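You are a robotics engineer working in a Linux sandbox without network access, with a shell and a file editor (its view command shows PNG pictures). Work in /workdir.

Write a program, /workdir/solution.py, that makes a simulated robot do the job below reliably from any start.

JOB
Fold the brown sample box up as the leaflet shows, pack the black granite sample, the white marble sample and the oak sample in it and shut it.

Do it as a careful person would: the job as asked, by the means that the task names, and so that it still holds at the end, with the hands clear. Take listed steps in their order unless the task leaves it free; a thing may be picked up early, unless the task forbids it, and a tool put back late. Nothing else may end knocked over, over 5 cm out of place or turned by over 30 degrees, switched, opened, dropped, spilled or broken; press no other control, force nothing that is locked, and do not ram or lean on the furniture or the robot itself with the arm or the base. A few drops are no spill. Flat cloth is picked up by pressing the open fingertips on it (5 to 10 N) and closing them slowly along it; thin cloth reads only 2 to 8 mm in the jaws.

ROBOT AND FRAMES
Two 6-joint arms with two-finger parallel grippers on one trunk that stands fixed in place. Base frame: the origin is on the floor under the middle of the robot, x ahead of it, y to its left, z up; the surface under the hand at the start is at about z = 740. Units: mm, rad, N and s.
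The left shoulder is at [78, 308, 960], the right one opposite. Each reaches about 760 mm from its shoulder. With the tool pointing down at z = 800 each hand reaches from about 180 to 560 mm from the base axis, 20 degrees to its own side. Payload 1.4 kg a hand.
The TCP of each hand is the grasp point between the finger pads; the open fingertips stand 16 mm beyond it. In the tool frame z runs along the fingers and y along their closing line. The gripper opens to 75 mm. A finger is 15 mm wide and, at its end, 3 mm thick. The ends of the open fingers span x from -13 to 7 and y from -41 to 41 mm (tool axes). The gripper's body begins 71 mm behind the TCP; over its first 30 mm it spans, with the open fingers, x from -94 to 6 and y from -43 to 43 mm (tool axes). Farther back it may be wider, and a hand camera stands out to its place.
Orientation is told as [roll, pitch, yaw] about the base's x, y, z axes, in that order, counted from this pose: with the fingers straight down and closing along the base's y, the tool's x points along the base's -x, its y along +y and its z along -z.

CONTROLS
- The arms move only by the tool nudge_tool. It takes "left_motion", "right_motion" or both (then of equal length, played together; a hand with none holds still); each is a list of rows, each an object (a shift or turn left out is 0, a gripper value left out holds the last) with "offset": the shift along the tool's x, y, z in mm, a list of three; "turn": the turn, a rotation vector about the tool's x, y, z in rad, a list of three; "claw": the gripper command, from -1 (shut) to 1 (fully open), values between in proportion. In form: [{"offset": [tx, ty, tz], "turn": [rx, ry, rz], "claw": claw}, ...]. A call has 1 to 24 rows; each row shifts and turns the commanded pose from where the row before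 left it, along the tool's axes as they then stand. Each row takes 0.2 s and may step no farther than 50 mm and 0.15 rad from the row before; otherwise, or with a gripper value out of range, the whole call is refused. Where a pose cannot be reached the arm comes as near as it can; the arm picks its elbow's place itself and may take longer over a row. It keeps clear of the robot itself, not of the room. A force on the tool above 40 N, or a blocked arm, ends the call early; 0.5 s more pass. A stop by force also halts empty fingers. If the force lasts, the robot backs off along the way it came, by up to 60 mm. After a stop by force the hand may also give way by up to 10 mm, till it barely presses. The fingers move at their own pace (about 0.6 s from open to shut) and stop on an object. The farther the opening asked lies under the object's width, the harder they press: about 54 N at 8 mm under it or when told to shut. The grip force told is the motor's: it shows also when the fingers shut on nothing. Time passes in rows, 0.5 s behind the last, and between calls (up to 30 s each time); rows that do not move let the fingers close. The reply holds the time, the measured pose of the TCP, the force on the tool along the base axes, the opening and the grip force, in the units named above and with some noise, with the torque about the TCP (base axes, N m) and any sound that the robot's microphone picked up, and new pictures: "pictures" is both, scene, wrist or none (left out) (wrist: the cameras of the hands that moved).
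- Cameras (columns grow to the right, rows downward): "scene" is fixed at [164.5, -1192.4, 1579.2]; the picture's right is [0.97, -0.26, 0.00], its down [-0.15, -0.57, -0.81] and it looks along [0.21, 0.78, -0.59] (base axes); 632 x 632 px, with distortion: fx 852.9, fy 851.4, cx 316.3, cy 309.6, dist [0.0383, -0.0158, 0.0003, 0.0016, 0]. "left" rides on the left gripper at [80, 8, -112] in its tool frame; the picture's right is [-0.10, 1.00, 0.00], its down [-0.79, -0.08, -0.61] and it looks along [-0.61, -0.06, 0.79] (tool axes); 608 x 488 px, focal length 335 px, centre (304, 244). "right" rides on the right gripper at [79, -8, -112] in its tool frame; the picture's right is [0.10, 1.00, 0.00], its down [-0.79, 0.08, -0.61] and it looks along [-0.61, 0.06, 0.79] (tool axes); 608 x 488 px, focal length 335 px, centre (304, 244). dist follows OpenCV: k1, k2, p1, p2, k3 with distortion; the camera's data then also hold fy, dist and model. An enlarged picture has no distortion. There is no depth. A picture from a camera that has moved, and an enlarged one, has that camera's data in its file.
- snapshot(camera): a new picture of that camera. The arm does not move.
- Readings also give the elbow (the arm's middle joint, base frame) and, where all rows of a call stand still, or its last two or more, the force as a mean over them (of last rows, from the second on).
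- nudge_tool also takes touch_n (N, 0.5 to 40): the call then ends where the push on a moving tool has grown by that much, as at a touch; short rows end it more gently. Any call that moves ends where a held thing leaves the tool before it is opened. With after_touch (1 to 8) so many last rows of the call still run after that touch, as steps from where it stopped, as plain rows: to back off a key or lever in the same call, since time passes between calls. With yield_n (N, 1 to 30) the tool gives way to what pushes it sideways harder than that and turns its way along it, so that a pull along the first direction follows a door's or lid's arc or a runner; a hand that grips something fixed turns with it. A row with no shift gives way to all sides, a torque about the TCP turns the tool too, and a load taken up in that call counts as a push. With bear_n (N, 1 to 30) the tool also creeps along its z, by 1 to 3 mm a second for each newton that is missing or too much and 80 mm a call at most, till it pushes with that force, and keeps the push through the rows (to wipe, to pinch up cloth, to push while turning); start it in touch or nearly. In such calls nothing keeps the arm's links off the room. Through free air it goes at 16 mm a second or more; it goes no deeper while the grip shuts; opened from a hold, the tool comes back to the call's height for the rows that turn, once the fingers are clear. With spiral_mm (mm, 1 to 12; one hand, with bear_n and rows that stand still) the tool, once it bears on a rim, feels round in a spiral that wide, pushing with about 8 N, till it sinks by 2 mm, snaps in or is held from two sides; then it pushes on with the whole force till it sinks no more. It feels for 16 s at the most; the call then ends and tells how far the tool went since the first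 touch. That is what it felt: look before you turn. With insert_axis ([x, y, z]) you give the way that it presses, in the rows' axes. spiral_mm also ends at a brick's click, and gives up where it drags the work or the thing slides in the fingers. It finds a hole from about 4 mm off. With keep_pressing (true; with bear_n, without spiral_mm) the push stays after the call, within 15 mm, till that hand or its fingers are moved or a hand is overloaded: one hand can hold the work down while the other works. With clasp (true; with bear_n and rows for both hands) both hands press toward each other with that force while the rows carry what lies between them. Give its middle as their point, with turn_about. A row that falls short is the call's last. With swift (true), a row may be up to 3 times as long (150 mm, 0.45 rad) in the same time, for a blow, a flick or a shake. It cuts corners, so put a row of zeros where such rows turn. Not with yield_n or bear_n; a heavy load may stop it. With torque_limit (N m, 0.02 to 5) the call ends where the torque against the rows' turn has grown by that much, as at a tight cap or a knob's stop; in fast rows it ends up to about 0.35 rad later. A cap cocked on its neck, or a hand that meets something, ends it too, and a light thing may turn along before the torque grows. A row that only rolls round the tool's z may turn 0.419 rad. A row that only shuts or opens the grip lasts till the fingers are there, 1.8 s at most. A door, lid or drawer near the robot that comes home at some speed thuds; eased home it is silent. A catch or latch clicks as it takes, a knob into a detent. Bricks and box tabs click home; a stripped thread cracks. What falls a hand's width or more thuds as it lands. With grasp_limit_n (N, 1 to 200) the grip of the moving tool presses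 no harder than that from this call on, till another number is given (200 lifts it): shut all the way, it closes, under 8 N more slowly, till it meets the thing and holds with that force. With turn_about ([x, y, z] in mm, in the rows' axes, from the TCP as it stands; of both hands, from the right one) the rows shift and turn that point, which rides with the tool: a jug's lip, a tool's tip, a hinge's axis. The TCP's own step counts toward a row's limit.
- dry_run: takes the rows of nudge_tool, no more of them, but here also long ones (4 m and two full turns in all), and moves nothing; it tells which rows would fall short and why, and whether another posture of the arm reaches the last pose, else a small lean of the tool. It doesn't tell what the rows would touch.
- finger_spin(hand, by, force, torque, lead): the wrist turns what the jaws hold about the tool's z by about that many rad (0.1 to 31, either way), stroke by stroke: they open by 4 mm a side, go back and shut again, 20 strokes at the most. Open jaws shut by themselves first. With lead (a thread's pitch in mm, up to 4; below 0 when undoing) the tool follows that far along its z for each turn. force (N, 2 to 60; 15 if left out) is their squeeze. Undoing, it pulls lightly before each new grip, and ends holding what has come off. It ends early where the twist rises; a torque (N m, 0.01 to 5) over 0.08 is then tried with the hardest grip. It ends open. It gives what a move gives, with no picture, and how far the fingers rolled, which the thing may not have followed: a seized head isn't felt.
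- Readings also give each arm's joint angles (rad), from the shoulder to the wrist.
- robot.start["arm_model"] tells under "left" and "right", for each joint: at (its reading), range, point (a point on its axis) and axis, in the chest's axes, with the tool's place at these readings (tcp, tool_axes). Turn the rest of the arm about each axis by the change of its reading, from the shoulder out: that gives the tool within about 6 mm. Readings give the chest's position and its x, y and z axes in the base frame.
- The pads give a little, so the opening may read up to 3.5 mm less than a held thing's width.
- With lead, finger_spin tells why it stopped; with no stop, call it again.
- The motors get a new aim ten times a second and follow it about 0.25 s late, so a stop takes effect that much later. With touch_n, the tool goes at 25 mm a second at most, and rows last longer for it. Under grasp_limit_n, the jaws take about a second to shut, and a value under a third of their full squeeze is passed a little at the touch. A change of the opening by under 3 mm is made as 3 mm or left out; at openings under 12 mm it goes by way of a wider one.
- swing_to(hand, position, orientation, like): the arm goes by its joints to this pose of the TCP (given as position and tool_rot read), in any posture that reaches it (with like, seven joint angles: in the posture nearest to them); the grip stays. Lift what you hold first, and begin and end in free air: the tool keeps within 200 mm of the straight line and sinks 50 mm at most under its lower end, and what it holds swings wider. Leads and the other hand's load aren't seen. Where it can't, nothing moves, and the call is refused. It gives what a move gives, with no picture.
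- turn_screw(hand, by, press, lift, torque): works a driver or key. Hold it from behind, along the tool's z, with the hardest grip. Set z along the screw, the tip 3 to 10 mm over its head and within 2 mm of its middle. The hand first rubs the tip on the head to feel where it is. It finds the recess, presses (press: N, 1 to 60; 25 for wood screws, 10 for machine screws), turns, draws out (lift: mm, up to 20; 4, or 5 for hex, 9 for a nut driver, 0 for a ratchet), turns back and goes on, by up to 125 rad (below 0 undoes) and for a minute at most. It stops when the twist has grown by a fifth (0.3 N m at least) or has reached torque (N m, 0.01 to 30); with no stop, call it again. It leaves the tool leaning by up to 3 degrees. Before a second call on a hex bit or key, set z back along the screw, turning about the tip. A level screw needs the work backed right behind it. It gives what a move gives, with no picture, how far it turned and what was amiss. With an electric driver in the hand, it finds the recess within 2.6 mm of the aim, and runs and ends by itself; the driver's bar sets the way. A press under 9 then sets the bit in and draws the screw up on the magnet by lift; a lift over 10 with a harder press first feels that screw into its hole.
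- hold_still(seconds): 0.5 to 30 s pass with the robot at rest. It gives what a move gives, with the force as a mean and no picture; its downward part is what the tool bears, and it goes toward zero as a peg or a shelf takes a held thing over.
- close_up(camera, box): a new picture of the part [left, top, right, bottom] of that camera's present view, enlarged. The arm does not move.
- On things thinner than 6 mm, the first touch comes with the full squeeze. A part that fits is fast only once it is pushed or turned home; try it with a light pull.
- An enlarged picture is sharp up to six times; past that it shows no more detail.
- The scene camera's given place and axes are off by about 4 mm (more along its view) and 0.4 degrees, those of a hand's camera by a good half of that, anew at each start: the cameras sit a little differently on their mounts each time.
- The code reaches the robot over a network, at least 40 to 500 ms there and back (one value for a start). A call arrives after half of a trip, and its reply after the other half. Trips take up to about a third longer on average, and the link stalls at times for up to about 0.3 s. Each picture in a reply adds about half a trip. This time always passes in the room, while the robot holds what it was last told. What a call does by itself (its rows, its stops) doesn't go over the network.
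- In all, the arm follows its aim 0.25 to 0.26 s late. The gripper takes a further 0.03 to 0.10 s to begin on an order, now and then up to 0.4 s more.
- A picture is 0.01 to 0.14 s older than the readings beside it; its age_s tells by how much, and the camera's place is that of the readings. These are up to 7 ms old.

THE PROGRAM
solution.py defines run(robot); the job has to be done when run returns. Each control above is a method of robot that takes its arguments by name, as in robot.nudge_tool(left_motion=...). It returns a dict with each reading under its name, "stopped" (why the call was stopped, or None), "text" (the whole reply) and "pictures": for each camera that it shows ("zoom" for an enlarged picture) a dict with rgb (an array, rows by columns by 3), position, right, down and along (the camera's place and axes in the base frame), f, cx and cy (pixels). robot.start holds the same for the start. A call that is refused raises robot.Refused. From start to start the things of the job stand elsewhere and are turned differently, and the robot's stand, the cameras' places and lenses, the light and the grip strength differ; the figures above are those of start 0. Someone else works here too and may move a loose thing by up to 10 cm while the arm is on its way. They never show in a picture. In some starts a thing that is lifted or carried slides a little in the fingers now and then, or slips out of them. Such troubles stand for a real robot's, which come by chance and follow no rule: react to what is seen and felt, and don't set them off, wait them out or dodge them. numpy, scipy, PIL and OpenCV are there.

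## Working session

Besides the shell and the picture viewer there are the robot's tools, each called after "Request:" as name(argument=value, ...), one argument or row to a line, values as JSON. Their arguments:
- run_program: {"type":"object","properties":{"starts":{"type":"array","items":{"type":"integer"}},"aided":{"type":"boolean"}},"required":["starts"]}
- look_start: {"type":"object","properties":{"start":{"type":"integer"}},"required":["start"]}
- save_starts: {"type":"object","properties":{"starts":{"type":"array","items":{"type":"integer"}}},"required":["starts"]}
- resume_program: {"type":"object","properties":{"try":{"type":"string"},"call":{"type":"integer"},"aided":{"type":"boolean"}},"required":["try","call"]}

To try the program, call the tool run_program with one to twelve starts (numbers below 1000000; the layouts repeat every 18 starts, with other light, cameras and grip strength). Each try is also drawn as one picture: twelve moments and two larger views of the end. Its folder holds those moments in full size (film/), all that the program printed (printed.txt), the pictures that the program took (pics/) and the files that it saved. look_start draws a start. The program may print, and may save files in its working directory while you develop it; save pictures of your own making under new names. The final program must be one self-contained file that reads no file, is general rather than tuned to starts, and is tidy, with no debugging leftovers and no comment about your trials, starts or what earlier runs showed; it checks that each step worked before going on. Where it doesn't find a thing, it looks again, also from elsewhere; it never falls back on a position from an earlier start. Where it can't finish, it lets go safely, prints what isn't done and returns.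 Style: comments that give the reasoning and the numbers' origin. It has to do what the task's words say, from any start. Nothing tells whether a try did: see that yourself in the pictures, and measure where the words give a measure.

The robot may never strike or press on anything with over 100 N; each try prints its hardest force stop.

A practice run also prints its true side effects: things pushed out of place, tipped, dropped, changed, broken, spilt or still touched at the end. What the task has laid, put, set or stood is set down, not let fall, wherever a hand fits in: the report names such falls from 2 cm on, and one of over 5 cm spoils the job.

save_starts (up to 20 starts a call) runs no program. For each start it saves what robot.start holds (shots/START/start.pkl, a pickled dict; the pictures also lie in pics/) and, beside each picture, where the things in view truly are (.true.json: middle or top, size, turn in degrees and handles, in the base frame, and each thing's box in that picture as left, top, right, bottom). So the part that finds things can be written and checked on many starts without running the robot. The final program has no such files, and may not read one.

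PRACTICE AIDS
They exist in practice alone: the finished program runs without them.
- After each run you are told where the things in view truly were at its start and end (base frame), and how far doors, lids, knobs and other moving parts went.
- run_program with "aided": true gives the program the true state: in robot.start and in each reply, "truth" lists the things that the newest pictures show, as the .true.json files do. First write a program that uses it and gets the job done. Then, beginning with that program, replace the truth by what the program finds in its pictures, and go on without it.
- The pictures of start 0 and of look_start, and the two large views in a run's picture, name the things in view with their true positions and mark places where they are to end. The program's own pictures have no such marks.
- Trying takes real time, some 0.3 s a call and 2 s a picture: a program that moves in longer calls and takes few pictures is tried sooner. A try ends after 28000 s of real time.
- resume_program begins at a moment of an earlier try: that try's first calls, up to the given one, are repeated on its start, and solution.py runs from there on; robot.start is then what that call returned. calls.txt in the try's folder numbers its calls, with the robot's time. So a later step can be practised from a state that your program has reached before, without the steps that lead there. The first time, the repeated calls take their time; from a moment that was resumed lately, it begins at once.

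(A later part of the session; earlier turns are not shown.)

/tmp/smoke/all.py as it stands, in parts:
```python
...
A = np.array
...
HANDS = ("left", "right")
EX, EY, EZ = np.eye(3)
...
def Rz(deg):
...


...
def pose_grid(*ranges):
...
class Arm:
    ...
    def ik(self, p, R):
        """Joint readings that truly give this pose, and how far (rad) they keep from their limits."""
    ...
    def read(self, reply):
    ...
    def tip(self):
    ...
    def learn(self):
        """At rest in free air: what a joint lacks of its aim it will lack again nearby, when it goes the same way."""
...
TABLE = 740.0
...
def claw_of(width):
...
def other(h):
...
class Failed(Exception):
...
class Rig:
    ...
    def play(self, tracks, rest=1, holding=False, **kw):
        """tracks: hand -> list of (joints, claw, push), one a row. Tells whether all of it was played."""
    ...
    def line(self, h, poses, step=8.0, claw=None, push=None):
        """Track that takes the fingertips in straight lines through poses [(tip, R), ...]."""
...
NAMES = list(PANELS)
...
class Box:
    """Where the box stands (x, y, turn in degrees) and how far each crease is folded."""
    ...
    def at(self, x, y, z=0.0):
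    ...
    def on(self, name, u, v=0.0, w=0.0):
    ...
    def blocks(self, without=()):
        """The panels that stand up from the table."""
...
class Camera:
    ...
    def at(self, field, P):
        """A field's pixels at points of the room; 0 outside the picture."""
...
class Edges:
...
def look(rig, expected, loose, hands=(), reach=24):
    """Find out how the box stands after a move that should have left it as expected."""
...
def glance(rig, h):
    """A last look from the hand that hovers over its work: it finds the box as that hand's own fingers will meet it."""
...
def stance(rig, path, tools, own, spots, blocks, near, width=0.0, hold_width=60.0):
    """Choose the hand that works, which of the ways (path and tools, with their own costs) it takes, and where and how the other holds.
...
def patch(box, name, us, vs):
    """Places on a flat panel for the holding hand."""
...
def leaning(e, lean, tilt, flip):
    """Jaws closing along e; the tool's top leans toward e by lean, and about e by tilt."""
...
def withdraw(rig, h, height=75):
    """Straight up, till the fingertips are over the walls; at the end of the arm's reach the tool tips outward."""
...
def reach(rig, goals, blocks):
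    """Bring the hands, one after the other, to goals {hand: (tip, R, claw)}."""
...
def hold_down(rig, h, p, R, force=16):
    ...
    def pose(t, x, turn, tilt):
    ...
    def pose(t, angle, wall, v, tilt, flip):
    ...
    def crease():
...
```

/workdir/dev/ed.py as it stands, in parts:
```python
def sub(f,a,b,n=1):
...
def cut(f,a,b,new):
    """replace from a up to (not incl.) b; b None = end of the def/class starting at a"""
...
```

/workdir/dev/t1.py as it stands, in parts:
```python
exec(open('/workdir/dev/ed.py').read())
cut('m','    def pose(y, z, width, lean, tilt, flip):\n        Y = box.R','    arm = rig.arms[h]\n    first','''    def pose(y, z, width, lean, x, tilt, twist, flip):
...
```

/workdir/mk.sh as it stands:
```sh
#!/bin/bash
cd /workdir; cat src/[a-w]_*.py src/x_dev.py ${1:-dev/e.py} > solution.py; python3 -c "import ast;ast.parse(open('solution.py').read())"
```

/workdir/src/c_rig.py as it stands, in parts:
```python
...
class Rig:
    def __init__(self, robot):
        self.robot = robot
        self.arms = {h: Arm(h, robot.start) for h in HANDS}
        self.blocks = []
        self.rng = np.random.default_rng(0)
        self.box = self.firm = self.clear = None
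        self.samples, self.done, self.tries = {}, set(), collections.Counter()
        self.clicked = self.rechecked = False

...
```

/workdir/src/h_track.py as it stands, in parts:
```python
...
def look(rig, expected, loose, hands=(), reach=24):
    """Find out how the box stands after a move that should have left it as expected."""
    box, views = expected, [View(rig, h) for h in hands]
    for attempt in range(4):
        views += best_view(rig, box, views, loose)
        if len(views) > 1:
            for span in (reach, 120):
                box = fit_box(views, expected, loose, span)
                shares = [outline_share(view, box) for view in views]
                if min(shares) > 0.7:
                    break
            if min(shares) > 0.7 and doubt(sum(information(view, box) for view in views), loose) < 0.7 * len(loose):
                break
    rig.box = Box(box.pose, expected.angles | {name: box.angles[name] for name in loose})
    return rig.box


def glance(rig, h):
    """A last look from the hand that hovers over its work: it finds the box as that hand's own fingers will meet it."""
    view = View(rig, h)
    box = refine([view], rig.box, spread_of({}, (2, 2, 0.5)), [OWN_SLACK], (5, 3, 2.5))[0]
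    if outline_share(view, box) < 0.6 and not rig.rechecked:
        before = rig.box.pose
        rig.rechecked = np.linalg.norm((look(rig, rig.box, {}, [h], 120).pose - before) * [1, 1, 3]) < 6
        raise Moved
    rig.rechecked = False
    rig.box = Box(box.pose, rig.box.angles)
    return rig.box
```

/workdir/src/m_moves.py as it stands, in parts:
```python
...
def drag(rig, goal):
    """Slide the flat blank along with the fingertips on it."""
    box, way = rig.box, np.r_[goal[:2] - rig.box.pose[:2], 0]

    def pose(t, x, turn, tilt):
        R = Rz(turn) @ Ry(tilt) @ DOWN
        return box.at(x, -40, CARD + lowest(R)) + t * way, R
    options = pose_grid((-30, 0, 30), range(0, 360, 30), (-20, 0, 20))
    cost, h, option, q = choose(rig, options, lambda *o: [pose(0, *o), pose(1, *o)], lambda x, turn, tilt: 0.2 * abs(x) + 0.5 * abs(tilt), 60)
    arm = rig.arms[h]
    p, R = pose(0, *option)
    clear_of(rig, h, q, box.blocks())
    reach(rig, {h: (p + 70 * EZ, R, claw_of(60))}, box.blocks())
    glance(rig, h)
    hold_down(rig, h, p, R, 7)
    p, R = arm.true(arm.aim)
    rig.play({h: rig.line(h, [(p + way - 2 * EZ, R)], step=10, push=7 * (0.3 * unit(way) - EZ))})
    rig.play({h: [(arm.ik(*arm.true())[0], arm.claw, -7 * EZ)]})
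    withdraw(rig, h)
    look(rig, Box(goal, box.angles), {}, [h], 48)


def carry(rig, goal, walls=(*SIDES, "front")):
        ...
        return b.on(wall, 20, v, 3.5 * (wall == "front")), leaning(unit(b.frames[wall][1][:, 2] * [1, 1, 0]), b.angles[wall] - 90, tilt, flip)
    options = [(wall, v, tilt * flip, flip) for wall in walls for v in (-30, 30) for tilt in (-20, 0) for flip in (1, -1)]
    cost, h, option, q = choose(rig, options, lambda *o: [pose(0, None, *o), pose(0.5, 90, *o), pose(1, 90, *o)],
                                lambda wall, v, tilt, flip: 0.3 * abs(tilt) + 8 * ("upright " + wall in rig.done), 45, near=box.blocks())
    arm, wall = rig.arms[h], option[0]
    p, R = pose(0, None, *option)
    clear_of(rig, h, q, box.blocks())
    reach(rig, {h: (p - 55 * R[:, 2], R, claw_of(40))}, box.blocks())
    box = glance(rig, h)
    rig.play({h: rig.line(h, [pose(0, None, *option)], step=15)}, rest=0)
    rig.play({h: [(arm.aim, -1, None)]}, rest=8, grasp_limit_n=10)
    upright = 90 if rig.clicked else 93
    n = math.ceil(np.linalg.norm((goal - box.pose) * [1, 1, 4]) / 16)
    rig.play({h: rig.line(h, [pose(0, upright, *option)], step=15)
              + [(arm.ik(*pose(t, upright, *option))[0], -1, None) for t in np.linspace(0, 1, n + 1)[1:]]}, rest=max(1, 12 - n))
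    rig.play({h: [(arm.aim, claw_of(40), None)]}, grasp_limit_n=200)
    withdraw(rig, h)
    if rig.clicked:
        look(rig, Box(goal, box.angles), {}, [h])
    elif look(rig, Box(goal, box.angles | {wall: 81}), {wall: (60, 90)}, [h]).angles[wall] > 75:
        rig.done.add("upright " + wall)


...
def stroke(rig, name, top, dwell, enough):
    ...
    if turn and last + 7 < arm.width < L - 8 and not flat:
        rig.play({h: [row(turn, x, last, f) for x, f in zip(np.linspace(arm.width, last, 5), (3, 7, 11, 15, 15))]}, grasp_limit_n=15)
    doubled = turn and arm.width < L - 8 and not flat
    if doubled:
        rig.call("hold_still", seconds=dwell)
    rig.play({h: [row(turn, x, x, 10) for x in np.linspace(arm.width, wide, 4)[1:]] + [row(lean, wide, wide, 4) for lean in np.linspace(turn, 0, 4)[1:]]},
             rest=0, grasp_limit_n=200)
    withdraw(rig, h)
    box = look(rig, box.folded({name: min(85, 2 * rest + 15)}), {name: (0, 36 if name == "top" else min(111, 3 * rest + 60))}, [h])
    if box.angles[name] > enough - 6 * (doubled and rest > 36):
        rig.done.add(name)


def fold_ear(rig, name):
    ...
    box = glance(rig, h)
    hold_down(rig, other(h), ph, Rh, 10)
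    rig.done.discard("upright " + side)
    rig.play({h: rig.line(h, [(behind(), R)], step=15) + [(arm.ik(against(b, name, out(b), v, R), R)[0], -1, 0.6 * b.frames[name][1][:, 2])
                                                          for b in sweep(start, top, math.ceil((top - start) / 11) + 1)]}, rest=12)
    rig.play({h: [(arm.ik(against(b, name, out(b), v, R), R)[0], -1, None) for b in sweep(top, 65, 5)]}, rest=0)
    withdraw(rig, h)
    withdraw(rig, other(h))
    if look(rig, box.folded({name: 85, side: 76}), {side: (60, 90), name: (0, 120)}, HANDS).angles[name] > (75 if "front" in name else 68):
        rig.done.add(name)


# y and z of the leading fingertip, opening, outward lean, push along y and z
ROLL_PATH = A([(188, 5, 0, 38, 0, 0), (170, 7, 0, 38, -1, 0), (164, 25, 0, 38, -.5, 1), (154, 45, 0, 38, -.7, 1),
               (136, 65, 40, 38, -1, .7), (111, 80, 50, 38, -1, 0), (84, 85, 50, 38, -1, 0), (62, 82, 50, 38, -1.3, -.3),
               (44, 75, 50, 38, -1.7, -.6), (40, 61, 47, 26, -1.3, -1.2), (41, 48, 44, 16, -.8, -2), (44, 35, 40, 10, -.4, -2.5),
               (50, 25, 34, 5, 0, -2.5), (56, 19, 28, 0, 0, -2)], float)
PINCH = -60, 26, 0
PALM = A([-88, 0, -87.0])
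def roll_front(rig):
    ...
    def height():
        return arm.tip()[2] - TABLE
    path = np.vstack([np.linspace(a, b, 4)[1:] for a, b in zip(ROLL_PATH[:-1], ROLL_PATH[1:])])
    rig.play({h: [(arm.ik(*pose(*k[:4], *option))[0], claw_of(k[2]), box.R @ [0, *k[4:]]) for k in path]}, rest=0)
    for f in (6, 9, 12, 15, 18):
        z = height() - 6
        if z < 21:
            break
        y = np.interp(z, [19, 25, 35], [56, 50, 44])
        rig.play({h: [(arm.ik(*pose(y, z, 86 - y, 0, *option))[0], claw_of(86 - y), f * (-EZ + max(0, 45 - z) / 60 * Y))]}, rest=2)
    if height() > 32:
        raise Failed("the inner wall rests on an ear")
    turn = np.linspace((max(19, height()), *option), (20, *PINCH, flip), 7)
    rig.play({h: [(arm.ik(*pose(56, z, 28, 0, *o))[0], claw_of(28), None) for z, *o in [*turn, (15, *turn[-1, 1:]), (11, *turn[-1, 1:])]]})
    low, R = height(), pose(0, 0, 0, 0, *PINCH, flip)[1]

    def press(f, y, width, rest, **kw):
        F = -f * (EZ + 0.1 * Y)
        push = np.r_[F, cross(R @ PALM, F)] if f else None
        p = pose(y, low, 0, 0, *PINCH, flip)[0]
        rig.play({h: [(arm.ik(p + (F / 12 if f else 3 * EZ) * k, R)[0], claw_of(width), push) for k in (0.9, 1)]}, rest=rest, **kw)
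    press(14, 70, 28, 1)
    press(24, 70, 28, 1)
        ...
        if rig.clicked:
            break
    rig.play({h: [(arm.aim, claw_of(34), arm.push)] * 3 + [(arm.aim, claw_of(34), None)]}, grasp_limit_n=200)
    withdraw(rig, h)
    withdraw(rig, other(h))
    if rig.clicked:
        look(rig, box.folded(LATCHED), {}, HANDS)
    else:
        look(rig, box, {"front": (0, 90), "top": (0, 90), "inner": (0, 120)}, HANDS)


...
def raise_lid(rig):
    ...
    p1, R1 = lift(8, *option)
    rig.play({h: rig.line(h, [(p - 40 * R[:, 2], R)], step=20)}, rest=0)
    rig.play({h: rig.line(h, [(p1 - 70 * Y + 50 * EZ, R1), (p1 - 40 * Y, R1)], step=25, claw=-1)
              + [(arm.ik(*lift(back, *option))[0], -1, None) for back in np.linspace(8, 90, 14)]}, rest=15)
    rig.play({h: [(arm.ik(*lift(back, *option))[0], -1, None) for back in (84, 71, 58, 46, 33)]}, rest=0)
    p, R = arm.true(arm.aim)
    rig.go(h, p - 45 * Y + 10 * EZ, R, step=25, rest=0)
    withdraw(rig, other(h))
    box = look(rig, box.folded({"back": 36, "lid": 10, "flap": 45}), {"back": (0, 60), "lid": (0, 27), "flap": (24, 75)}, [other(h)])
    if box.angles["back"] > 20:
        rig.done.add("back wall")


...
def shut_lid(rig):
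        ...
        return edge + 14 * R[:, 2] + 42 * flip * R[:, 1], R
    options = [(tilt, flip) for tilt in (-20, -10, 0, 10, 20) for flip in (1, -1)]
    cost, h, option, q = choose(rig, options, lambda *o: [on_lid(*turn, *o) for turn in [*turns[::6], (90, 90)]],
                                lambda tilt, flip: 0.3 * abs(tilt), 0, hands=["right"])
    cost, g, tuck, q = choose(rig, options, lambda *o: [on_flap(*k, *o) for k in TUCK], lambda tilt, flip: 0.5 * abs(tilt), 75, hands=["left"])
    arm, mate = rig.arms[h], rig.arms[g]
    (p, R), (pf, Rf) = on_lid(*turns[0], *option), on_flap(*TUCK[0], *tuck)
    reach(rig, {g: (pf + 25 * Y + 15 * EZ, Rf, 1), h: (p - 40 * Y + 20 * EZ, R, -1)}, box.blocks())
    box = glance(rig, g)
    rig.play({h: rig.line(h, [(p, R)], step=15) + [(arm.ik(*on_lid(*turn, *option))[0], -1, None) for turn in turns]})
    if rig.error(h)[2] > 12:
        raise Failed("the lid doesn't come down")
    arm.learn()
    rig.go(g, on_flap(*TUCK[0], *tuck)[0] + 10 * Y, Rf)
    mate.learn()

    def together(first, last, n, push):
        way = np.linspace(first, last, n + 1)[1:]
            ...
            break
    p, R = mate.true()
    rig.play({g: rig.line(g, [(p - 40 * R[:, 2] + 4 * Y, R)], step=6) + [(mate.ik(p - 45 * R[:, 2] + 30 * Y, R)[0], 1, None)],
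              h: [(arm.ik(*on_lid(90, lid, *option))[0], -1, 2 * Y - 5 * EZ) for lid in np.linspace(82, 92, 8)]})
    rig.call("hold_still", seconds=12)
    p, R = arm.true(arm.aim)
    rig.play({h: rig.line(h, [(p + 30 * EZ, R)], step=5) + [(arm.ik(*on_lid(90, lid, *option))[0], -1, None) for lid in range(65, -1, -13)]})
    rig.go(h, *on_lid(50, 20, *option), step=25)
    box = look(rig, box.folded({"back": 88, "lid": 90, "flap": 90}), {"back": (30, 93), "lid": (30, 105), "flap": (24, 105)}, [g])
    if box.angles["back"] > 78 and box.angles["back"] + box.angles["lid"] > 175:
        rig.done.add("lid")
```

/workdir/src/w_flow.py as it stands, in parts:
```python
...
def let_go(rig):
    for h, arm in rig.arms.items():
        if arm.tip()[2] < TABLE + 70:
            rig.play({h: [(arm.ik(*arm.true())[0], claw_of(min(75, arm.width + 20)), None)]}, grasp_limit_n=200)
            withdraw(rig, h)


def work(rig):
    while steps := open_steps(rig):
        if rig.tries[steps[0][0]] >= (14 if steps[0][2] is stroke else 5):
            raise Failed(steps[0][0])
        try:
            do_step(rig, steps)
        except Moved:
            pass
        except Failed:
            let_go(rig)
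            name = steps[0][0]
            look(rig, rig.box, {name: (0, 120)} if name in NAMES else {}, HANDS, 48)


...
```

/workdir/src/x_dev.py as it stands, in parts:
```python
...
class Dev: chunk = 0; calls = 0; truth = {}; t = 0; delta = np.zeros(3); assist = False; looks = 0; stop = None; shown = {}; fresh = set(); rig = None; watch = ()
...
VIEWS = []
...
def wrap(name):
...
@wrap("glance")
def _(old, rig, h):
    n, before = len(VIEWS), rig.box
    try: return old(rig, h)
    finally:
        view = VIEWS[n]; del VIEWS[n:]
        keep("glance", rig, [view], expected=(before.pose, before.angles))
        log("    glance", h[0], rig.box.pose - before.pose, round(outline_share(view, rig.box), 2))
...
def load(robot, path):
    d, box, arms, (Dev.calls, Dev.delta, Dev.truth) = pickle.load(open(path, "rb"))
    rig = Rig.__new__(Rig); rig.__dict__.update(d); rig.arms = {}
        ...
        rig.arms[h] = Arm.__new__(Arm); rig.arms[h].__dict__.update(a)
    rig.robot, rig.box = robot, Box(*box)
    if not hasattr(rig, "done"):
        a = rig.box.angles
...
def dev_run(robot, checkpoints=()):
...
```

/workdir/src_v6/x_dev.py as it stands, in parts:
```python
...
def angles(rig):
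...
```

```bash
cd /workdir && export OMP_NUM_THREADS=1; cat > /tmp/e3.py <<'EOF'
exec(open('/workdir/dev/ed.py').read())
cut('m','ROLL_PATH = ','PINCH =','''ROLL_PATH = A([(188, 5, 0, 38, 0, 0), (170, 7, 0, 38, -1, 0), (164, 25, 0, 38, -.5, 1), (154, 45, 0, 38, -.7, 1),
               (136, 65, 40, 38, -1, .7), (112, 80, 50, 38, -1, 0), (87, 85, 50, 38, -1, 0), (66, 82, 50, 38, -1, -.3),
               (50, 74, 50, 38, -1, -.6), (45, 61, 49, 26, -.5, -1.2), (45, 48, 46, 16, 0, -2), (48, 35, 41, 10, .3, -2.5),
               (53, 25, 35, 5, .5, -2.5), (57, 19, 29, 0, .5, -2)], float)
''')
sub('m','''        y = np.interp(z, [19, 25, 35], [56, 50, 44])
        rig.play({h: [(arm.ik(*pose(y, z, 86 - y, 0, *option))[0], claw_of(86 - y), f * (-EZ + max(0, 45 - z) / 60 * Y))]}, rest=2)''',
'''        y = np.interp(z, [19, 25, 35], [57, 53, 48])
        rig.play({h: [(arm.ik(*pose(y, z, 92 - y, 0, *option))[0], claw_of(92 - y), f * (-EZ + max(3, 45 - z) / 60 * Y))]}, rest=2)''')
sub('h','< 0.7 * len(loose):','< 0.3 + 0.6 * len(loose):')
EOF
python3 /tmp/e3.py; cat > dev/e.py <<'EOF'
def run(robot):
    Dev.assist = True
    def hook(what):
        return Dev.rig.tries[what] >= 1 or what != "front wall"
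    @wrap("hold_down")
    def _(old, *a): old(*a); Dev.chunk = 3
    @wrap("look")
    def _(old, *a):
        if Dev.chunk: raise Stop
        return old(*a)
    Dev.stop = hook
    dev_run(robot, [("068_start19", 365)])
EOF
./mk.sh
```

```text
(no output)
```

Request:
resume_program(
  try="068_start19",
  call=365,
  aided=true,
)

```text
start 19: the program ran to its end; ended at 743 s after 69 calls; force stops 0; side effects: none; picture: runs/070_start19/film.png
truly, at the start (base frame, mm): brown sample box middle [380.0, -167.0, 741.0], turned -148.0 degrees; black granite sample middle [646.0, 200.0, 762.0], turned 123.0 degrees; brown sample box inside top [381.0, -169.0, 743.0], turned -148.0 degrees; white marble sample middle [572.0, 158.0, 762.0], turned 116.0 degrees; oak sample middle [498.0, 116.0, 762.0], turned 122.0 degrees; brown sample box right side middle [282.0, -228.0, 741.0], turned to 0.0 degrees (shut 90.0, open 0.0); brown sample box right front ear middle [226.0, -137.0, 741.0], turned to -0.0 degrees (shut 90.0, open 0.0); brown sample box front wall middle [325.0, -78.0, 741.0], turned to -0.0 degrees (shut 90.0, open 0.0); brown sample box wall top middle [310.0, -55.0, 741.0], turned to -0.0 degrees (shut 90.0, open 0.0); brown sample box inner wall middle [297.0, -32.0, 741.0], turned to 0.0 degrees (shut 90.0, open 0.0); brown sample box right back ear middle [337.0, -317.0, 741.0], turned to 0.0 degrees (shut 90.0, open 0.0); brown sample box back wall middle [435.0, -257.0, 741.0], turned to -0.0 degrees (shut 90.0, open 0.0); brown sample box left side middle [478.0, -107.0, 741.0], turned to 0.0 degrees (shut 90.0, open 0.0); brown sample box left front ear middle [421.0, -15.0, 741.0], turned to -0.0 degrees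 (shut 90.0, open 0.0); green plug middle [496.0, 494.0, 758.0], turned -176.0 degrees; brown sample box left back ear middle [533.0, -196.0, 741.0], turned to 0.0 degrees (shut 90.0, open 0.0)
truly, at the end (base frame, mm): brown sample box middle [322.0, -52.0, 742.0], turned -166.0 degrees; black granite sample middle [646.0, 200.0, 762.0], turned 123.0 degrees; brown sample box inside top [322.0, -54.0, 743.0], turned -166.0 degrees; white marble sample middle [572.0, 158.0, 762.0], turned 116.0 degrees; oak sample middle [498.0, 116.0, 762.0], turned 122.0 degrees; brown sample box wall top middle [303.0, 24.0, 789.0], turned to 90.0 degrees (shut 90.0, open 0.0); brown sample box front wall middle [302.0, 28.0, 765.0], turned to 89.4 degrees (shut 90.0, open 0.0); brown sample box inner wall middle [304.0, 21.0, 765.0], turned to 89.2 degrees (shut 90.0, open 0.0); brown sample box right back ear middle [278.0, -146.0, 765.0], turned to 85.0 degrees (shut 90.0, open 0.0); brown sample box back wall middle [347.0, -154.0, 741.0], turned to -0.0 degrees (shut 90.0, open 0.0); brown sample box left back ear middle [405.0, -115.0, 765.0], turned to 84.3 degrees (shut 90.0, open 0.0); brown sample box right side middle [233.0, -74.0, 765.0], turned to 89.4 degrees (shut 90.0, open 0.0); brown sample box left front ear middle [363.0, 39.0, 765.0], turned to 89.6 degrees (shut 90.0, open 0.0); brown sample box left side middle [411.0, -30.0, 765.0], turned to 89.4 degrees (shut 90.0, open 0.0); brown sample box lid middle [371.0, -251.0, 741.0], turned to 0.0 degrees (shut 90.0, open 0.0); brown sample box right lid wing middle [270.0, -279.0, 742.0], turned to 0.0 degrees (shut 90.0, open 0.0)
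truly, parts that move: brown sample box right side turns from 90 (shut) to 0 (open) degrees: 0 at the start, 0 to 91.6 on the way, 89.4 at the end; brown sample box right front ear turns from 90 (shut) to 0 (open) degrees: -0 at the start, -0 to 105.9 on the way, 89.6 at the end; brown sample box front wall turns from 90 (shut) to 0 (open) degrees: -0 at the start, -0 to 92.2 on the way, 89.4 at the end; brown sample box wall top turns from 90 (shut) to 0 (open) degrees: -0 at the start, -0 to 91.1 on the way, 90 at the end; brown sample box inner wall turns from 90 (shut) to 0 (open) degrees: 0 at the start, -0.8 to 109.1 on the way, 89.2 at the end; brown sample box right back ear turns from 90 (shut) to 0 (open) degrees: 0 at the start, 0 to 85.1 on the way, 85 at the end; brown sample box back wall turns from 90 (shut) to 0 (open) degrees: -0 at the start, -0.7 to -0 on the way, -0 at the end; brown sample box left side turns from 90 (shut) to 0 (open) degrees: 0 at the start, 0 to 89.4 on the way, 89.4 at the end
stopped
```

```bash
cd /workdir; grep -A200 "stance" runs/070_start19/log.txt | tail -n +10 | sed 's/ t[0-9]* //; s/  */ /g' | cut -c1-140
```

```text
 391 l(48,194,5.4) e(-1,2,-2) w0.0 g42 F2 
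 392 l(52,179,3.7) e(2,107,-15) w0.0 g42 F4 top12
 393 l(52,174,20.9) e(2,102,2) w0.0 g42 F-4 front2 top24 inner4
 394 l(52,162,42.2) e(2,90,23) w0.0 g42 F-3 front10 top33 inner8
 395 l(52,158,49.0) e(2,87,30) w39.4 g0 F-5 front23 top38 inner10
 396 l(51,136,63.8) e(2,64,45) w49.9 g0 F-4 front46
 397 l(51,109,71.0) e(1,37,52) w49.9 g0 F3 front67 top34 inner8 fs82 ffe85
 398 l(52,95,69.9) e(2,23,51) w50.2 g0 F3 front78 top32 inner7 ffe87
 399 l(52,76,65.4) e(2,4,46) w50.2 g0 F3 front91 ffe94 nfe94
 400 l(53,67,58.2) e(3,-4,39) w50.2 g0 F5 front92 top46 inner11 ffe104 nfe106
 401 l(53,64,53.7) e(3,-7,35) w47.1 g0 F5 top58 inner13
 402 l(53,63,49.6) e(3,-9,31) w44.3 g1 F9 top54 inner29 nfe104
 403 l(53,63,46.1) e(3,-9,27) w38.1 g4 F10 top48 inner46 fs83 ffe103 nfe103
 404 l(53,65,44.0) e(3,-7,25) w32.5 g8 F12 top35 inner70 ffe100 ns84 nfe100
 405 l(53,68,27.8) e(3,-4,9) w29.1 g2 F7 front90 top58 inner80 fs86 ffe93 ns86 nfe93
 406 l(53,72,25.1) e(3,-1,3) w37.2 g2 F3 front87 inner83 ffe89 nfe89
 407 l(40,70,23.6) e(100,0,13) w26.4 g2 F-0 front89 top56 inner92 ffe91 nfe91 SLIP
 408 l(24,71,23.1) e(85,1,12) w26.4 g3 F4 r(-3,-70,5.4) e(-2,-2,1) w59.8 g0 F16 top55 inner95
 409 l(-36,71,16.3) e(24,1,5) w26.4 g3 F2 r(-4,-70,5.1) e(-3,-2,0) w59.8 g0 F17 inner103 ffe90 nfe90 box(-4,-2,1)^0
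 410 l(-46,69,17.0) e(14,-1,6) w29.1 g0 F8 r(-4,-70,5.1) e(-3,-2,0) w59.8 g0 F17 front91 top53 inner99 ffe92 nfe92 box(-4,-2,1)^0
 411 l(-46,69,17.6) e(14,-1,2) w27.0 g5 F14 front89 top59 inner96 ffe90 nfe90 box(-4,-2,1)^0
 412 l(-47,69,14.2) e(13,-0,-1) w27.3 g6 F25 top88 inner68 fs89 ns89 box(-4,-2,1)^0
 413 l(-46,70,13.4) e(14,0,-2) w36.9 g0 F28 front91 inner65 ffe92 nfe92 box(-4,-2,1)^0
 414 l(-46,70,13.4) e(14,0,-2) w36.9 g0 F29 box(-4,-2,1)^0
 415 l(-46,70,13.3) e(14,0,-2) w36.9 g0 F28 box(-4,-2,1)^0
 416 l(-46,70,13.3) e(14,0,-2) w36.9 g0 F28 box(-4,-2,1)^0
 417 l(-53,67,19.4) e(7,-3,-1) w37.2 g0 F-3 front87 top73 inner71 ffe89 nfe89 box(-4,-2,1)^0
 418 l(-53,67,20.5) e(7,-3,1) w37.2 g0 F-3 top71 box(-4,-2,1)^0
 419 l(-55,75,20.3) e(5,-3,0) w15.5 g6 F-0 front89 top75 inner95 box(-4,-2,1)^0
 420 l(-55,77,20.3) e(5,-1,0) w9.0 g29 F1 top71 inner109 box(-4,-2,1)^0
 421 l(-55,77,20.3) e(5,-1,0) w8.7 g29 F-0 box(-4,-2,1)^0
 422 l(-56,76,20.6) e(4,-2,5) w8.7 g28 F20 box(-4,-2,1)^0
 423 l(-56,76,20.6) e(4,-2,5) w8.7 g29 F20 box(-4,-2,1)^0
 424 l(-57,77,20.0) e(3,-1,5) w8.7 g29 F28 box(-4,-2,1)^0
 425 l(-56,76,18.0) e(4,-2,3) w9.6 g4 F28 front90 top89 inner91 box(-4,-2,1)^0 ! heard: click, click
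 426 l(-56,76,17.9) e(4,-2,3) w9.6 g5 F29 box(-4,-2,1)^0
 427 l(-56,76,17.9) e(4,-2,3) w9.6 g4 F29 box(-4,-2,1)^0
 428 l(-58,87,16.1) e(2,9,1) w32.9 g0 F28 top91 inner89 box(-4,-2,1)^0
 429 l(-54,84,19.6) e(6,6,5) w33.8 g0 F-1 top90 box(-4,-2,1)^0
 430 l(-54,83,43.4) e(6,5,-32) w33.8 g0 F-3 box(-4,-2,1)^0
 431 l(-53,82,74.7) e(7,4,-0) w33.8 g0 F-3 box(-4,-2,1)^0
 432 r(-1,-68,20.3) e(0,0,-55) w59.8 g0 F-2 box(-4,-2,1)^0
 433 r(-0,-67,61.7) e(1,1,-13) w59.8 g0 F-3 box(-4,-2,1)^0
 434 r(-1,-67,74.1) e(0,1,-1) w59.8 g0 F-3 box(-4,-2,1)^0
END real 166 sim 743 cpu 2
```

```bash
cd /workdir && export OMP_NUM_THREADS=1; cat > /tmp/e3.py <<'EOF'
exec(open('/workdir/dev/ed.py').read())
cut('m','ROLL_PATH = ','PINCH =','''ROLL_PATH = A([(188, 5, 0, 38, 0, 0), (170, 7, 0, 38, -1, 0), (164, 25, 0, 38, -.5, 1), (154, 45, 0, 38, -.7, 1),
               (136, 65, 40, 38, -1, .7), (112, 79, 50, 38, -1, 0), (89, 81, 50, 38, -.8, -.5), (70, 76, 50, 38, -.6, -1),
               (55, 68, 46, 36, -.4, -1.5), (48, 58, 46, 26, 0, -2), (47, 47, 44, 16, .3, -2.5), (49, 35, 40, 10, .5, -2.5),
               (53, 25, 35, 5, .5, -2.5), (57, 19, 29, 0, .5, -2)], float)
''')
EOF
python3 /tmp/e3.py; ./mk.sh
```

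```text
(no output)
```

Request:
resume_program(
  try="068_start19",
  call=365,
  aided=true,
)

```text
start 19: the program ran to its end; ended at 719 s after 50 calls; force stops 0; side effects: ws box inner is still touched; picture: runs/071_start19/film.png
truly, at the start (base frame, mm): brown sample box middle [380.0, -167.0, 741.0], turned -148.0 degrees; black granite sample middle [646.0, 200.0, 762.0], turned 123.0 degrees; brown sample box inside top [381.0, -169.0, 743.0], turned -148.0 degrees; white marble sample middle [572.0, 158.0, 762.0], turned 116.0 degrees; oak sample middle [498.0, 116.0, 762.0], turned 122.0 degrees; brown sample box right side middle [282.0, -228.0, 741.0], turned to 0.0 degrees (shut 90.0, open 0.0); brown sample box right front ear middle [226.0, -137.0, 741.0], turned to -0.0 degrees (shut 90.0, open 0.0); brown sample box front wall middle [325.0, -78.0, 741.0], turned to -0.0 degrees (shut 90.0, open 0.0); brown sample box wall top middle [310.0, -55.0, 741.0], turned to -0.0 degrees (shut 90.0, open 0.0); brown sample box inner wall middle [297.0, -32.0, 741.0], turned to 0.0 degrees (shut 90.0, open 0.0); brown sample box right back ear middle [337.0, -317.0, 741.0], turned to 0.0 degrees (shut 90.0, open 0.0); brown sample box back wall middle [435.0, -257.0, 741.0], turned to -0.0 degrees (shut 90.0, open 0.0); brown sample box left side middle [478.0, -107.0, 741.0], turned to 0.0 degrees (shut 90.0, open 0.0); brown sample box left front ear middle [421.0, -15.0, 741.0], turned to -0.0 degrees (shut 90.0, open 0.0); green plug middle [496.0, 494.0, 758.0], turned -176.0 degrees; brown sample box left back ear middle [533.0, -196.0, 741.0], turned to 0.0 degrees (shut 90.0, open 0.0)
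truly, at the end (base frame, mm): brown sample box middle [324.0, -50.0, 742.0], turned -167.0 degrees; black granite sample middle [646.0, 200.0, 762.0], turned 123.0 degrees; brown sample box inside top [325.0, -52.0, 743.0], turned -167.0 degrees; white marble sample middle [572.0, 158.0, 762.0], turned 116.0 degrees; oak sample middle [498.0, 116.0, 762.0], turned 122.0 degrees; brown sample box inner wall middle [311.0, 10.0, 802.0], turned to 4.1 degrees (shut 90.0, open 0.0); brown sample box left front ear middle [370.0, 41.0, 768.0], turned to 88.3 degrees (shut 90.0, open 0.0); brown sample box wall top middle [306.0, 33.0, 790.0], turned to 66.5 degrees (shut 90.0, open 0.0); brown sample box front wall middle [306.0, 33.0, 765.0], turned to 81.7 degrees (shut 90.0, open 0.0); brown sample box right back ear middle [275.0, -144.0, 768.0], turned to 85.0 degrees (shut 90.0, open 0.0); brown sample box back wall middle [347.0, -153.0, 741.0], turned to -0.0 degrees (shut 90.0, open 0.0); brown sample box left back ear middle [408.0, -114.0, 768.0], turned to 84.3 degrees (shut 90.0, open 0.0); brown sample box left side middle [416.0, -30.0, 765.0], turned to 83.9 degrees (shut 90.0, open 0.0); brown sample box right front ear middle [243.0, 13.0, 768.0], turned to 88.2 degrees (shut 90.0, open 0.0); brown sample box right side middle [232.0, -71.0, 765.0], turned to 83.1 degrees (shut 90.0, open 0.0); brown sample box lid middle [369.0, -251.0, 741.0], turned to 0.0 degrees (shut 90.0, open 0.0)
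truly, parts that move: brown sample box right side turns from 90 (shut) to 0 (open) degrees: 0 at the start, 0 to 91.9 on the way, 83.1 at the end; brown sample box right front ear turns from 90 (shut) to 0 (open) degrees: -0 at the start, -0 to 109.6 on the way, 88.2 at the end; brown sample box front wall turns from 90 (shut) to 0 (open) degrees: -0 at the start, -0 to 92.6 on the way, 81.7 at the end; brown sample box wall top turns from 90 (shut) to 0 (open) degrees: -0 at the start, -0 to 87.5 on the way, 66.5 at the end; brown sample box inner wall turns from 90 (shut) to 0 (open) degrees: 0 at the start, -0.7 to 14.3 on the way, 4.1 at the end; brown sample box right back ear turns from 90 (shut) to 0 (open) degrees: 0 at the start, 0 to 85.1 on the way, 85 at the end; brown sample box back wall turns from 90 (shut) to 0 (open) degrees: -0 at the start, -0.4 to -0 on the way, -0 at the end; brown sample box left side turns from 90 (shut) to 0 (open) degrees: 0 at the start, 0 to 91.7 on the way, 83.9 at the end
stopped
```

```bash
cd /workdir; grep -A200 "stance" runs/071_start19/log.txt | tail -n +10 | sed 's/ t[0-9]* //; s/  */ /g; s/r([^)]*) e([^)]*) w[^ ]* g[^ ]* F[^ ]*//' | cut -c1-140
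```

```text
 391 l(48,193,5.3) e(-2,1,-2) w0.0 g42 F3 
 392 l(52,179,3.8) e(2,107,-15) w0.0 g42 F4 top12
 393 l(52,173,20.8) e(2,102,2) w0.0 g41 F-4 front2 top24 inner4
 394 l(52,161,41.9) e(2,90,23) w0.0 g42 F-4 front10 top32 inner8
 395 l(52,158,49.0) e(2,87,30) w39.4 g0 F-4 front23 top38 inner10
 396 l(51,135,63.1) e(2,64,44) w49.9 g0 F-4 front44
 397 l(50,113,64.1) e(-0,42,45) w49.9 g0 F3 front66 top33 inner8 fs82 ffe85
 398 l(50,102,61.1) e(0,30,42) w50.2 g0 F3 front77 top31 inner6 ffe87
 399 l(50,83,58.0) e(0,11,39) w47.1 g0 F4 front91 ffe94 nfe94
 400 l(50,75,52.8) e(0,4,34) w47.1 g0 F5 front92 top48 inner10 ffe107 nfe109
 401 l(51,73,50.7) e(1,1,32) w44.0 g0 F7 top60
 402 l(51,71,50.2) e(1,-0,31) w40.9 g0 F11 top65 inner14 fs83 ffe109
 403 l(51,69,49.9) e(1,-2,31) w36.6 g0 F14 top69 fs84 ns84
 404 l(51,66,45.1) e(1,-5,26) w30.4 g0 F13 front91 top82 fs90 ns90
 405 l(51,66,45.3) e(1,-5,26) w30.4 g0 F12 
 406 l(52,72,46.5) e(2,2,7) w44.3 g0 F6 top85 inner11
 407 l(52,71,46.7) e(2,1,6) w44.3 g0 F8 
 408 l(52,71,46.8) e(2,1,6) w44.6 g0 F9 top86
 409 l(51,72,45.9) e(1,2,5) w44.3 g0 F14 top88 fs92 ns92
 410 l(51,72,45.8) e(1,2,6) w44.3 g0 F22 
 FAILED Failed('the inner wall rests on an ear') ['do_step', 'roll_front']
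 411 l(50,76,48.1) e(-2,4,2) w64.2 g0 F-1 top85 inner7 ffe96 ns89 nfe98
 412 l(53,73,73.2) e(2,1,-2) w64.2 g0 F-2 front83 top66 inner4 fs84 ffe88 ns83 nfe89
 413  
 414  
 415  
END real 120 sim 719 cpu 2
```

```bash
cd /workdir && export OMP_NUM_THREADS=1; cat > /tmp/e3.py <<'EOF'
exec(open('/workdir/dev/ed.py').read())
cut('m','# y and z of the leading','    low, R = height()','''# Folds of the front wall, its top and the inner wall; the jaws' opening; the tool's outward lean; its push along y and z.
ROLL = A([(0, 4, 0, 0, 38, -1, 0), (2, 22, 4, 0, 38, -.5, 1), (12, 33, 8, 0, 38, -.7, 1), (30, 33, 8, 40, 38, -1, .7), (50, 33, 8, 56, 38, -1, 0),
          (70, 33, 8, 56, 38, -1, -.3), (88, 34, 8, 56, 38, -1, -.6), (89, 52, 12, 56, 32, -.7, -1.5), (88, 60, 30, 52, 20, 0, -2.5),
          (88, 55, 62, 44, 10, .3, -2.5), (88, 55, 85, 36, 4, .5, -2.5), (88, 55, 97, 29, 0, .5, -2)], float)
PINCH = -60, 26, 0
PALM = A([-88, 0, -87.0])


def roll_path(box):
    """Rows of y and z of the leading fingertip, 12 mm from the inner wall's edge, followed by the last columns of ROLL."""
    least = [0, 17 + 1.1 * box.angles["top"], 8 + 1.1 * box.angles["inner"]]
    path = [(188, 5, 0, 38, 0, 0)]
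    for row in ROLL:
        folds = np.maximum(row[:3], np.minimum(least, 62) * (10 < row[0] and row[2] < 40))
        path.append((*Box([0, 0, 0], dict(zip(("front", "top", "inner"), folds))).on("inner", 34)[1:] + [0, 1 - TABLE], *row[3:]))
    return A(path)


def roll_front(rig):
    box = rig.box
    path = roll_path(box)

    def pose(y, z, width, lean, x, tilt, twist, flip):
        R = leaning(box.R[:, 1], lean, tilt * flip, flip) @ Rz(twist * lean / 38)
        return box.at(x * flip, y, z) + flip * R[:, 1] * width / 2, R
    options = pose_grid((-50, 0, 50), (-20, -10, 0, 10, 20), (-20, 0, 20), (1, -1))
    table = [[pose(*k[:4], *o) for k in path[[0, 5, 7, 9, 11]]] + [pose(56, 20, 28, 0, *PINCH, o[3])] for o in options]
    ps, Rs = A([[p for p, R in row] for row in table]), A([[R for p, R in row] for row in table])
    cost, h, k, (ph, Rh) = stance(rig, ps, Rs, np.abs(options) @ [0.03, 0.4, 0.3, 0], patch(box, "base", (-66, -50), (-30, 0, 30)),
                                  [], box.blocks(["front", "top", "inner"]), 55)
    option, flip = options[k], options[k, 3]
    arm = rig.arms[h]
    first, R = pose(*path[0, :4], *option)
    reach(rig, {other(h): (ph + 70 * EZ, Rh, claw_of(60)), h: (first + 65 * EZ, R, -1)}, box.blocks())
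    box = glance(rig, h, {"front": (0, 90), "top": (0, 90), "inner": (0, 90)})
    Y = box.R[:, 1]
    hold_down(rig, other(h), ph, Rh)
    first, R = pose(*path[0, :4], *option)
    rig.play({h: rig.line(h, [(first + 25 * EZ + 8 * Y, R), (first + 2 * EZ + 4 * Y, R)], step=15)})
    arm.learn()

    def height():
        return arm.tip()[2] - TABLE
    path = np.vstack([np.linspace(a, b, 4)[1:] for a, b in zip(path[:-1], path[1:])])
    rig.play({h: [(arm.ik(*pose(*k[:4], *option))[0], claw_of(k[2]), box.R @ [0, *k[4:]]) for k in path]}, rest=0)
    for f in (7, 11, 15, 19, 22):
        z = height()
        if z < 27:
            break
        y = np.interp(z, [25, 35, 45], [56, 48, 41])
        rig.play({h: [(arm.ik(*pose(y, z + dz, 92 - y, 0, *option))[0], claw_of(92 - y), t * f * (-EZ + max(3, 48 - z) / 60 * Y))
                      for dz, t in [(8, 0)] * 5 * (z > 35) + [(0, 0.3), (-3, 0.7), (-6, 1)]]}, rest=3)
    if height() > 32:
        raise Failed("the inner wall rests on an ear")
    turn = np.linspace((max(19, height()), *option), (20, *PINCH, flip), 7)
    rig.play({h: [(arm.ik(*pose(56, z, 28, 0, *o))[0], claw_of(30), None) for z, *o in [*turn, (15, *turn[-1, 1:]), (11, *turn[-1, 1:])]]})
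''')
sub('m','[(8, 0)] * 5 * (z > 35)','[(8, 0)] * (5 if z > 35 else 0)')
sub('m','look(rig, box, {"front": (0, 90), "top": (0, 90), "inner": (0, 120)}, HANDS)','look(rig, box, rig.loose, HANDS)')
sub('h','def glance(rig, h):','def glance(rig, h, loose):')
sub('h','''    rig.rechecked = False
''','''    rig.rechecked, rig.loose = False, loose
''')
sub('h','''    rig.box = Box(box.pose, expected.angles | {name: box.angles[name] for name in loose})
''','''    rig.box, rig.loose = Box(box.pose, expected.angles | {name: box.angles[name] for name in loose}), {}
''')
sub('c','self.samples, self.done, self.tries = {}, set(), collections.Counter()','self.samples, self.loose, self.done, self.tries = {}, {}, set(), collections.Counter()')
sub('x','def _(old, rig, h):\n    n, before = len(VIEWS), rig.box\n    try: return old(rig, h)','def _(old, rig, h, *a):\n    n, before = len(VIEWS), rig.box\n    try: return old(rig, h, *a)')
sub('x','    rig.robot, rig.box = robot, Box(*box)\n','    rig.robot, rig.box, rig.loose = robot, Box(*box), {}\n')
sub('m','    glance(rig, h)\n    hold_down(rig, h, p, R, 7)','    glance(rig, h, {})\n    hold_down(rig, h, p, R, 7)')
sub('m','    box = glance(rig, h)\n    rig.play({h: rig.line(h, [pose(0, None','    box = glance(rig, h, {} if rig.clicked else {wall: (60, 90)})\n    rig.play({h: rig.line(h, [pose(0, None')
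sub('m','''    if rig.clicked:
        look(rig, Box(goal, box.angles), {}, [h])
    elif look(rig, Box(goal, box.angles | {wall: 81}), {wall: (60, 90)}, [h]).angles[wall] > 75:''','''    if look(rig, Box(goal, box.angles | dict.fromkeys(rig.loose, 81)), rig.loose, [h]).angles[wall] > 75:''')
sub('m','    box = glance(rig, h)\n    o, e, along = crease()','    box = glance(rig, h, {name: (0, 36 if name == "top" else min(111, 3 * rest + 60))})\n    o, e, along = crease()')
sub('m','{name: (0, 36 if name == "top" else min(111, 3 * rest + 60))}, [h])','rig.loose, [h])')
sub('m','    box = glance(rig, h)\n    hold_down(rig, other(h), ph, Rh, 10)\n    rig.done.discard','    box = glance(rig, h, {side: (60, 90), name: (0, 120)})\n    hold_down(rig, other(h), ph, Rh, 10)\n    rig.done.discard')
sub('m','{side: (60, 90), name: (0, 120)}, HANDS)','rig.loose, HANDS)')
sub('m','    box = glance(rig, h)\n    hold_down(rig, other(h), ph, Rh, 10)\n    p, R = grip','    box = glance(rig, h, {"back": (0, 60), "lid": (0, 27), "flap": (24, 75)})\n    hold_down(rig, other(h), ph, Rh, 10)\n    p, R = grip')
sub('m','{"back": (0, 60), "lid": (0, 27), "flap": (24, 75)}, [other(h)])','rig.loose, [other(h)])')
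sub('m','    box = glance(rig, g)\n','    box = glance(rig, g, {"back": (30, 93), "lid": (0, 105), "flap": (24, 105)})\n')
sub('m','{"back": (30, 93), "lid": (30, 105), "flap": (24, 105)}, [g])','rig.loose, [g])')
sub('w','''            name = steps[0][0]
            look(rig, rig.box, {name: (0, 120)} if name in NAMES else {}, HANDS, 48)''','''            look(rig, rig.box, rig.loose, HANDS, 48)''')
sub('w','''            withdraw(rig, h)
''','''            withdraw(rig, h, 120)
''')
sub('m','''    withdraw(rig, h)
    withdraw(rig, other(h))
    if rig.clicked:''','''    withdraw(rig, h, 120)
    withdraw(rig, other(h))
    if rig.clicked:''')
EOF
python3 /tmp/e3.py; grep -n "glance(" src/*.py | cut -c1-120; cat > dev/e.py <<'EOF'
def run(robot):
    Dev.assist = True
    Dev.stop = lambda what: what != "front wall" or Dev.rig.tries[what] > 1
    @wrap("hold_down")
    def _(old, *a): old(*a); Dev.chunk = 3
    play = Rig.play
    def p2(self, tracks, **k):
        if self.tries["front wall"] == 1 and [t for t in tracks.values() if t[0][1] == claw_of(30)]: raise Failed("test")
        return play(self, tracks, **k)
    Rig.play = p2
    @wrap("look")
    def _(old, *a):
        Dev.chunk = 0
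        if Dev.rig.clicked: raise Stop
        return old(*a)
    dev_run(robot, [("068_start19", 365)])
EOF
./mk.sh
```

```text
src/h_track.py:98:def glance(rig, h, loose):
src/m_moves.py:62:    glance(rig, h, {})
src/m_moves.py:88:    box = glance(rig, h, {} if rig.clicked else {wall: (60, 90)})
src/m_moves.py:133:    box = glance(rig, h, {name: (0, 36 if name == "top" else min(111, 3 * rest + 60))})
src/m_moves.py:193:    box = glance(rig, h, {side: (60, 90), name: (0, 120)})
src/m_moves.py:239:    box = glance(rig, h, {"front": (0, 90), "top": (0, 90), "inner": (0, 90)})
src/m_moves.py:319:    box = glance(rig, h, {"back": (0, 60), "lid": (0, 27), "flap": (24, 75)})
src/m_moves.py:365:    box = glance(rig, g, {"back": (30, 93), "lid": (0, 105), "flap": (24, 105)})
```

Request:
resume_program(
  try="068_start19",
  call=365,
  aided=true,
)

```text
start 19: the program ran to its end; ended at 797 s after 110 calls; force stops 0; side effects: none; picture: runs/072_start19/film.png
truly, at the start (base frame, mm): brown sample box middle [380.0, -167.0, 741.0], turned -148.0 degrees; black granite sample middle [646.0, 200.0, 762.0], turned 123.0 degrees; brown sample box inside top [381.0, -169.0, 743.0], turned -148.0 degrees; white marble sample middle [572.0, 158.0, 762.0], turned 116.0 degrees; oak sample middle [498.0, 116.0, 762.0], turned 122.0 degrees; brown sample box right side middle [282.0, -228.0, 741.0], turned to 0.0 degrees (shut 90.0, open 0.0); brown sample box right front ear middle [226.0, -137.0, 741.0], turned to -0.0 degrees (shut 90.0, open 0.0); brown sample box front wall middle [325.0, -78.0, 741.0], turned to -0.0 degrees (shut 90.0, open 0.0); brown sample box wall top middle [310.0, -55.0, 741.0], turned to -0.0 degrees (shut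 90.0, open 0.0); brown sample box inner wall middle [297.0, -32.0, 741.0], turned to 0.0 degrees (shut 90.0, open 0.0); brown sample box right back ear middle [337.0, -317.0, 741.0], turned to 0.0 degrees (shut 90.0, open 0.0); brown sample box back wall middle [435.0, -257.0, 741.0], turned to -0.0 degrees (shut 90.0, open 0.0); brown sample box left side middle [478.0, -107.0, 741.0], turned to 0.0 degrees (shut 90.0, open 0.0); brown sample box left front ear middle [421.0, -15.0, 741.0], turned to -0.0 degrees (shut 90.0, open 0.0); green plug middle [496.0, 494.0, 758.0], turned -176.0 degrees; brown sample box left back ear middle [533.0, -196.0, 741.0], turned to 0.0 degrees (shut 90.0, open 0.0)
truly, at the end (base frame, mm): brown sample box middle [324.0, -50.0, 742.0], turned -167.0 degrees; black granite sample middle [646.0, 200.0, 762.0], turned 123.0 degrees; brown sample box inside top [324.0, -52.0, 743.0], turned -167.0 degrees; white marble sample middle [572.0, 158.0, 762.0], turned 116.0 degrees; oak sample middle [498.0, 116.0, 762.0], turned 122.0 degrees; brown sample box right back ear middle [278.0, -143.0, 765.0], turned to 85.0 degrees (shut 90.0, open 0.0); brown sample box back wall middle [348.0, -153.0, 741.0], turned to -0.0 degrees (shut 90.0, open 0.0); brown sample box left back ear middle [406.0, -114.0, 765.0], turned to 84.3 degrees (shut 90.0, open 0.0); brown sample box wall top middle [306.0, 26.0, 788.0], turned to 91.0 degrees (shut 90.0, open 0.0); brown sample box front wall middle [305.0, 29.0, 765.0], turned to 89.4 degrees (shut 90.0, open 0.0); brown sample box inner wall middle [307.0, 22.0, 765.0], turned to 88.1 degrees (shut 90.0, open 0.0); brown sample box right side middle [235.0, -71.0, 765.0], turned to 89.4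 degrees (shut 90.0, open 0.0); brown sample box left side middle [413.0, -30.0, 765.0], turned to 89.4 degrees (shut 90.0, open 0.0); brown sample box lid middle [370.0, -250.0, 741.0], turned to 0.0 degrees (shut 90.0, open 0.0); brown sample box right lid wing middle [269.0, -277.0, 742.0], turned to 0.0 degrees (shut 90.0, open 0.0); brown sample box left lid wing middle [473.0, -230.0, 742.0], turned to 0.0 degrees (shut 90.0, open 0.0)
truly, parts that move: brown sample box right side turns from 90 (shut) to 0 (open) degrees: 0 at the start, 0 to 91.8 on the way, 89.4 at the end; brown sample box right front ear turns from 90 (shut) to 0 (open) degrees: -0 at the start, -0 to 103.2 on the way, 89.6 at the end; brown sample box front wall turns from 90 (shut) to 0 (open) degrees: -0 at the start, -0 to 91.9 on the way, 89.4 at the end; brown sample box wall top turns from 90 (shut) to 0 (open) degrees: -0 at the start, -0 to 91.1 on the way, 91 at the end; brown sample box inner wall turns from 90 (shut) to 0 (open) degrees: 0 at the start, -1.2 to 108.6 on the way, 88.1 at the end; brown sample box right back ear turns from 90 (shut) to 0 (open) degrees: 0 at the start, 0 to 85.1 on the way, 85 at the end; brown sample box back wall turns from 90 (shut) to 0 (open) degrees: -0 at the start, -0.8 to -0 on the way, -0 at the end; brown sample box left side turns from 90 (shut) to 0 (open) degrees: 0 at the start, 0 to 89.4 on the way, 89.4 at the end
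stopped
```

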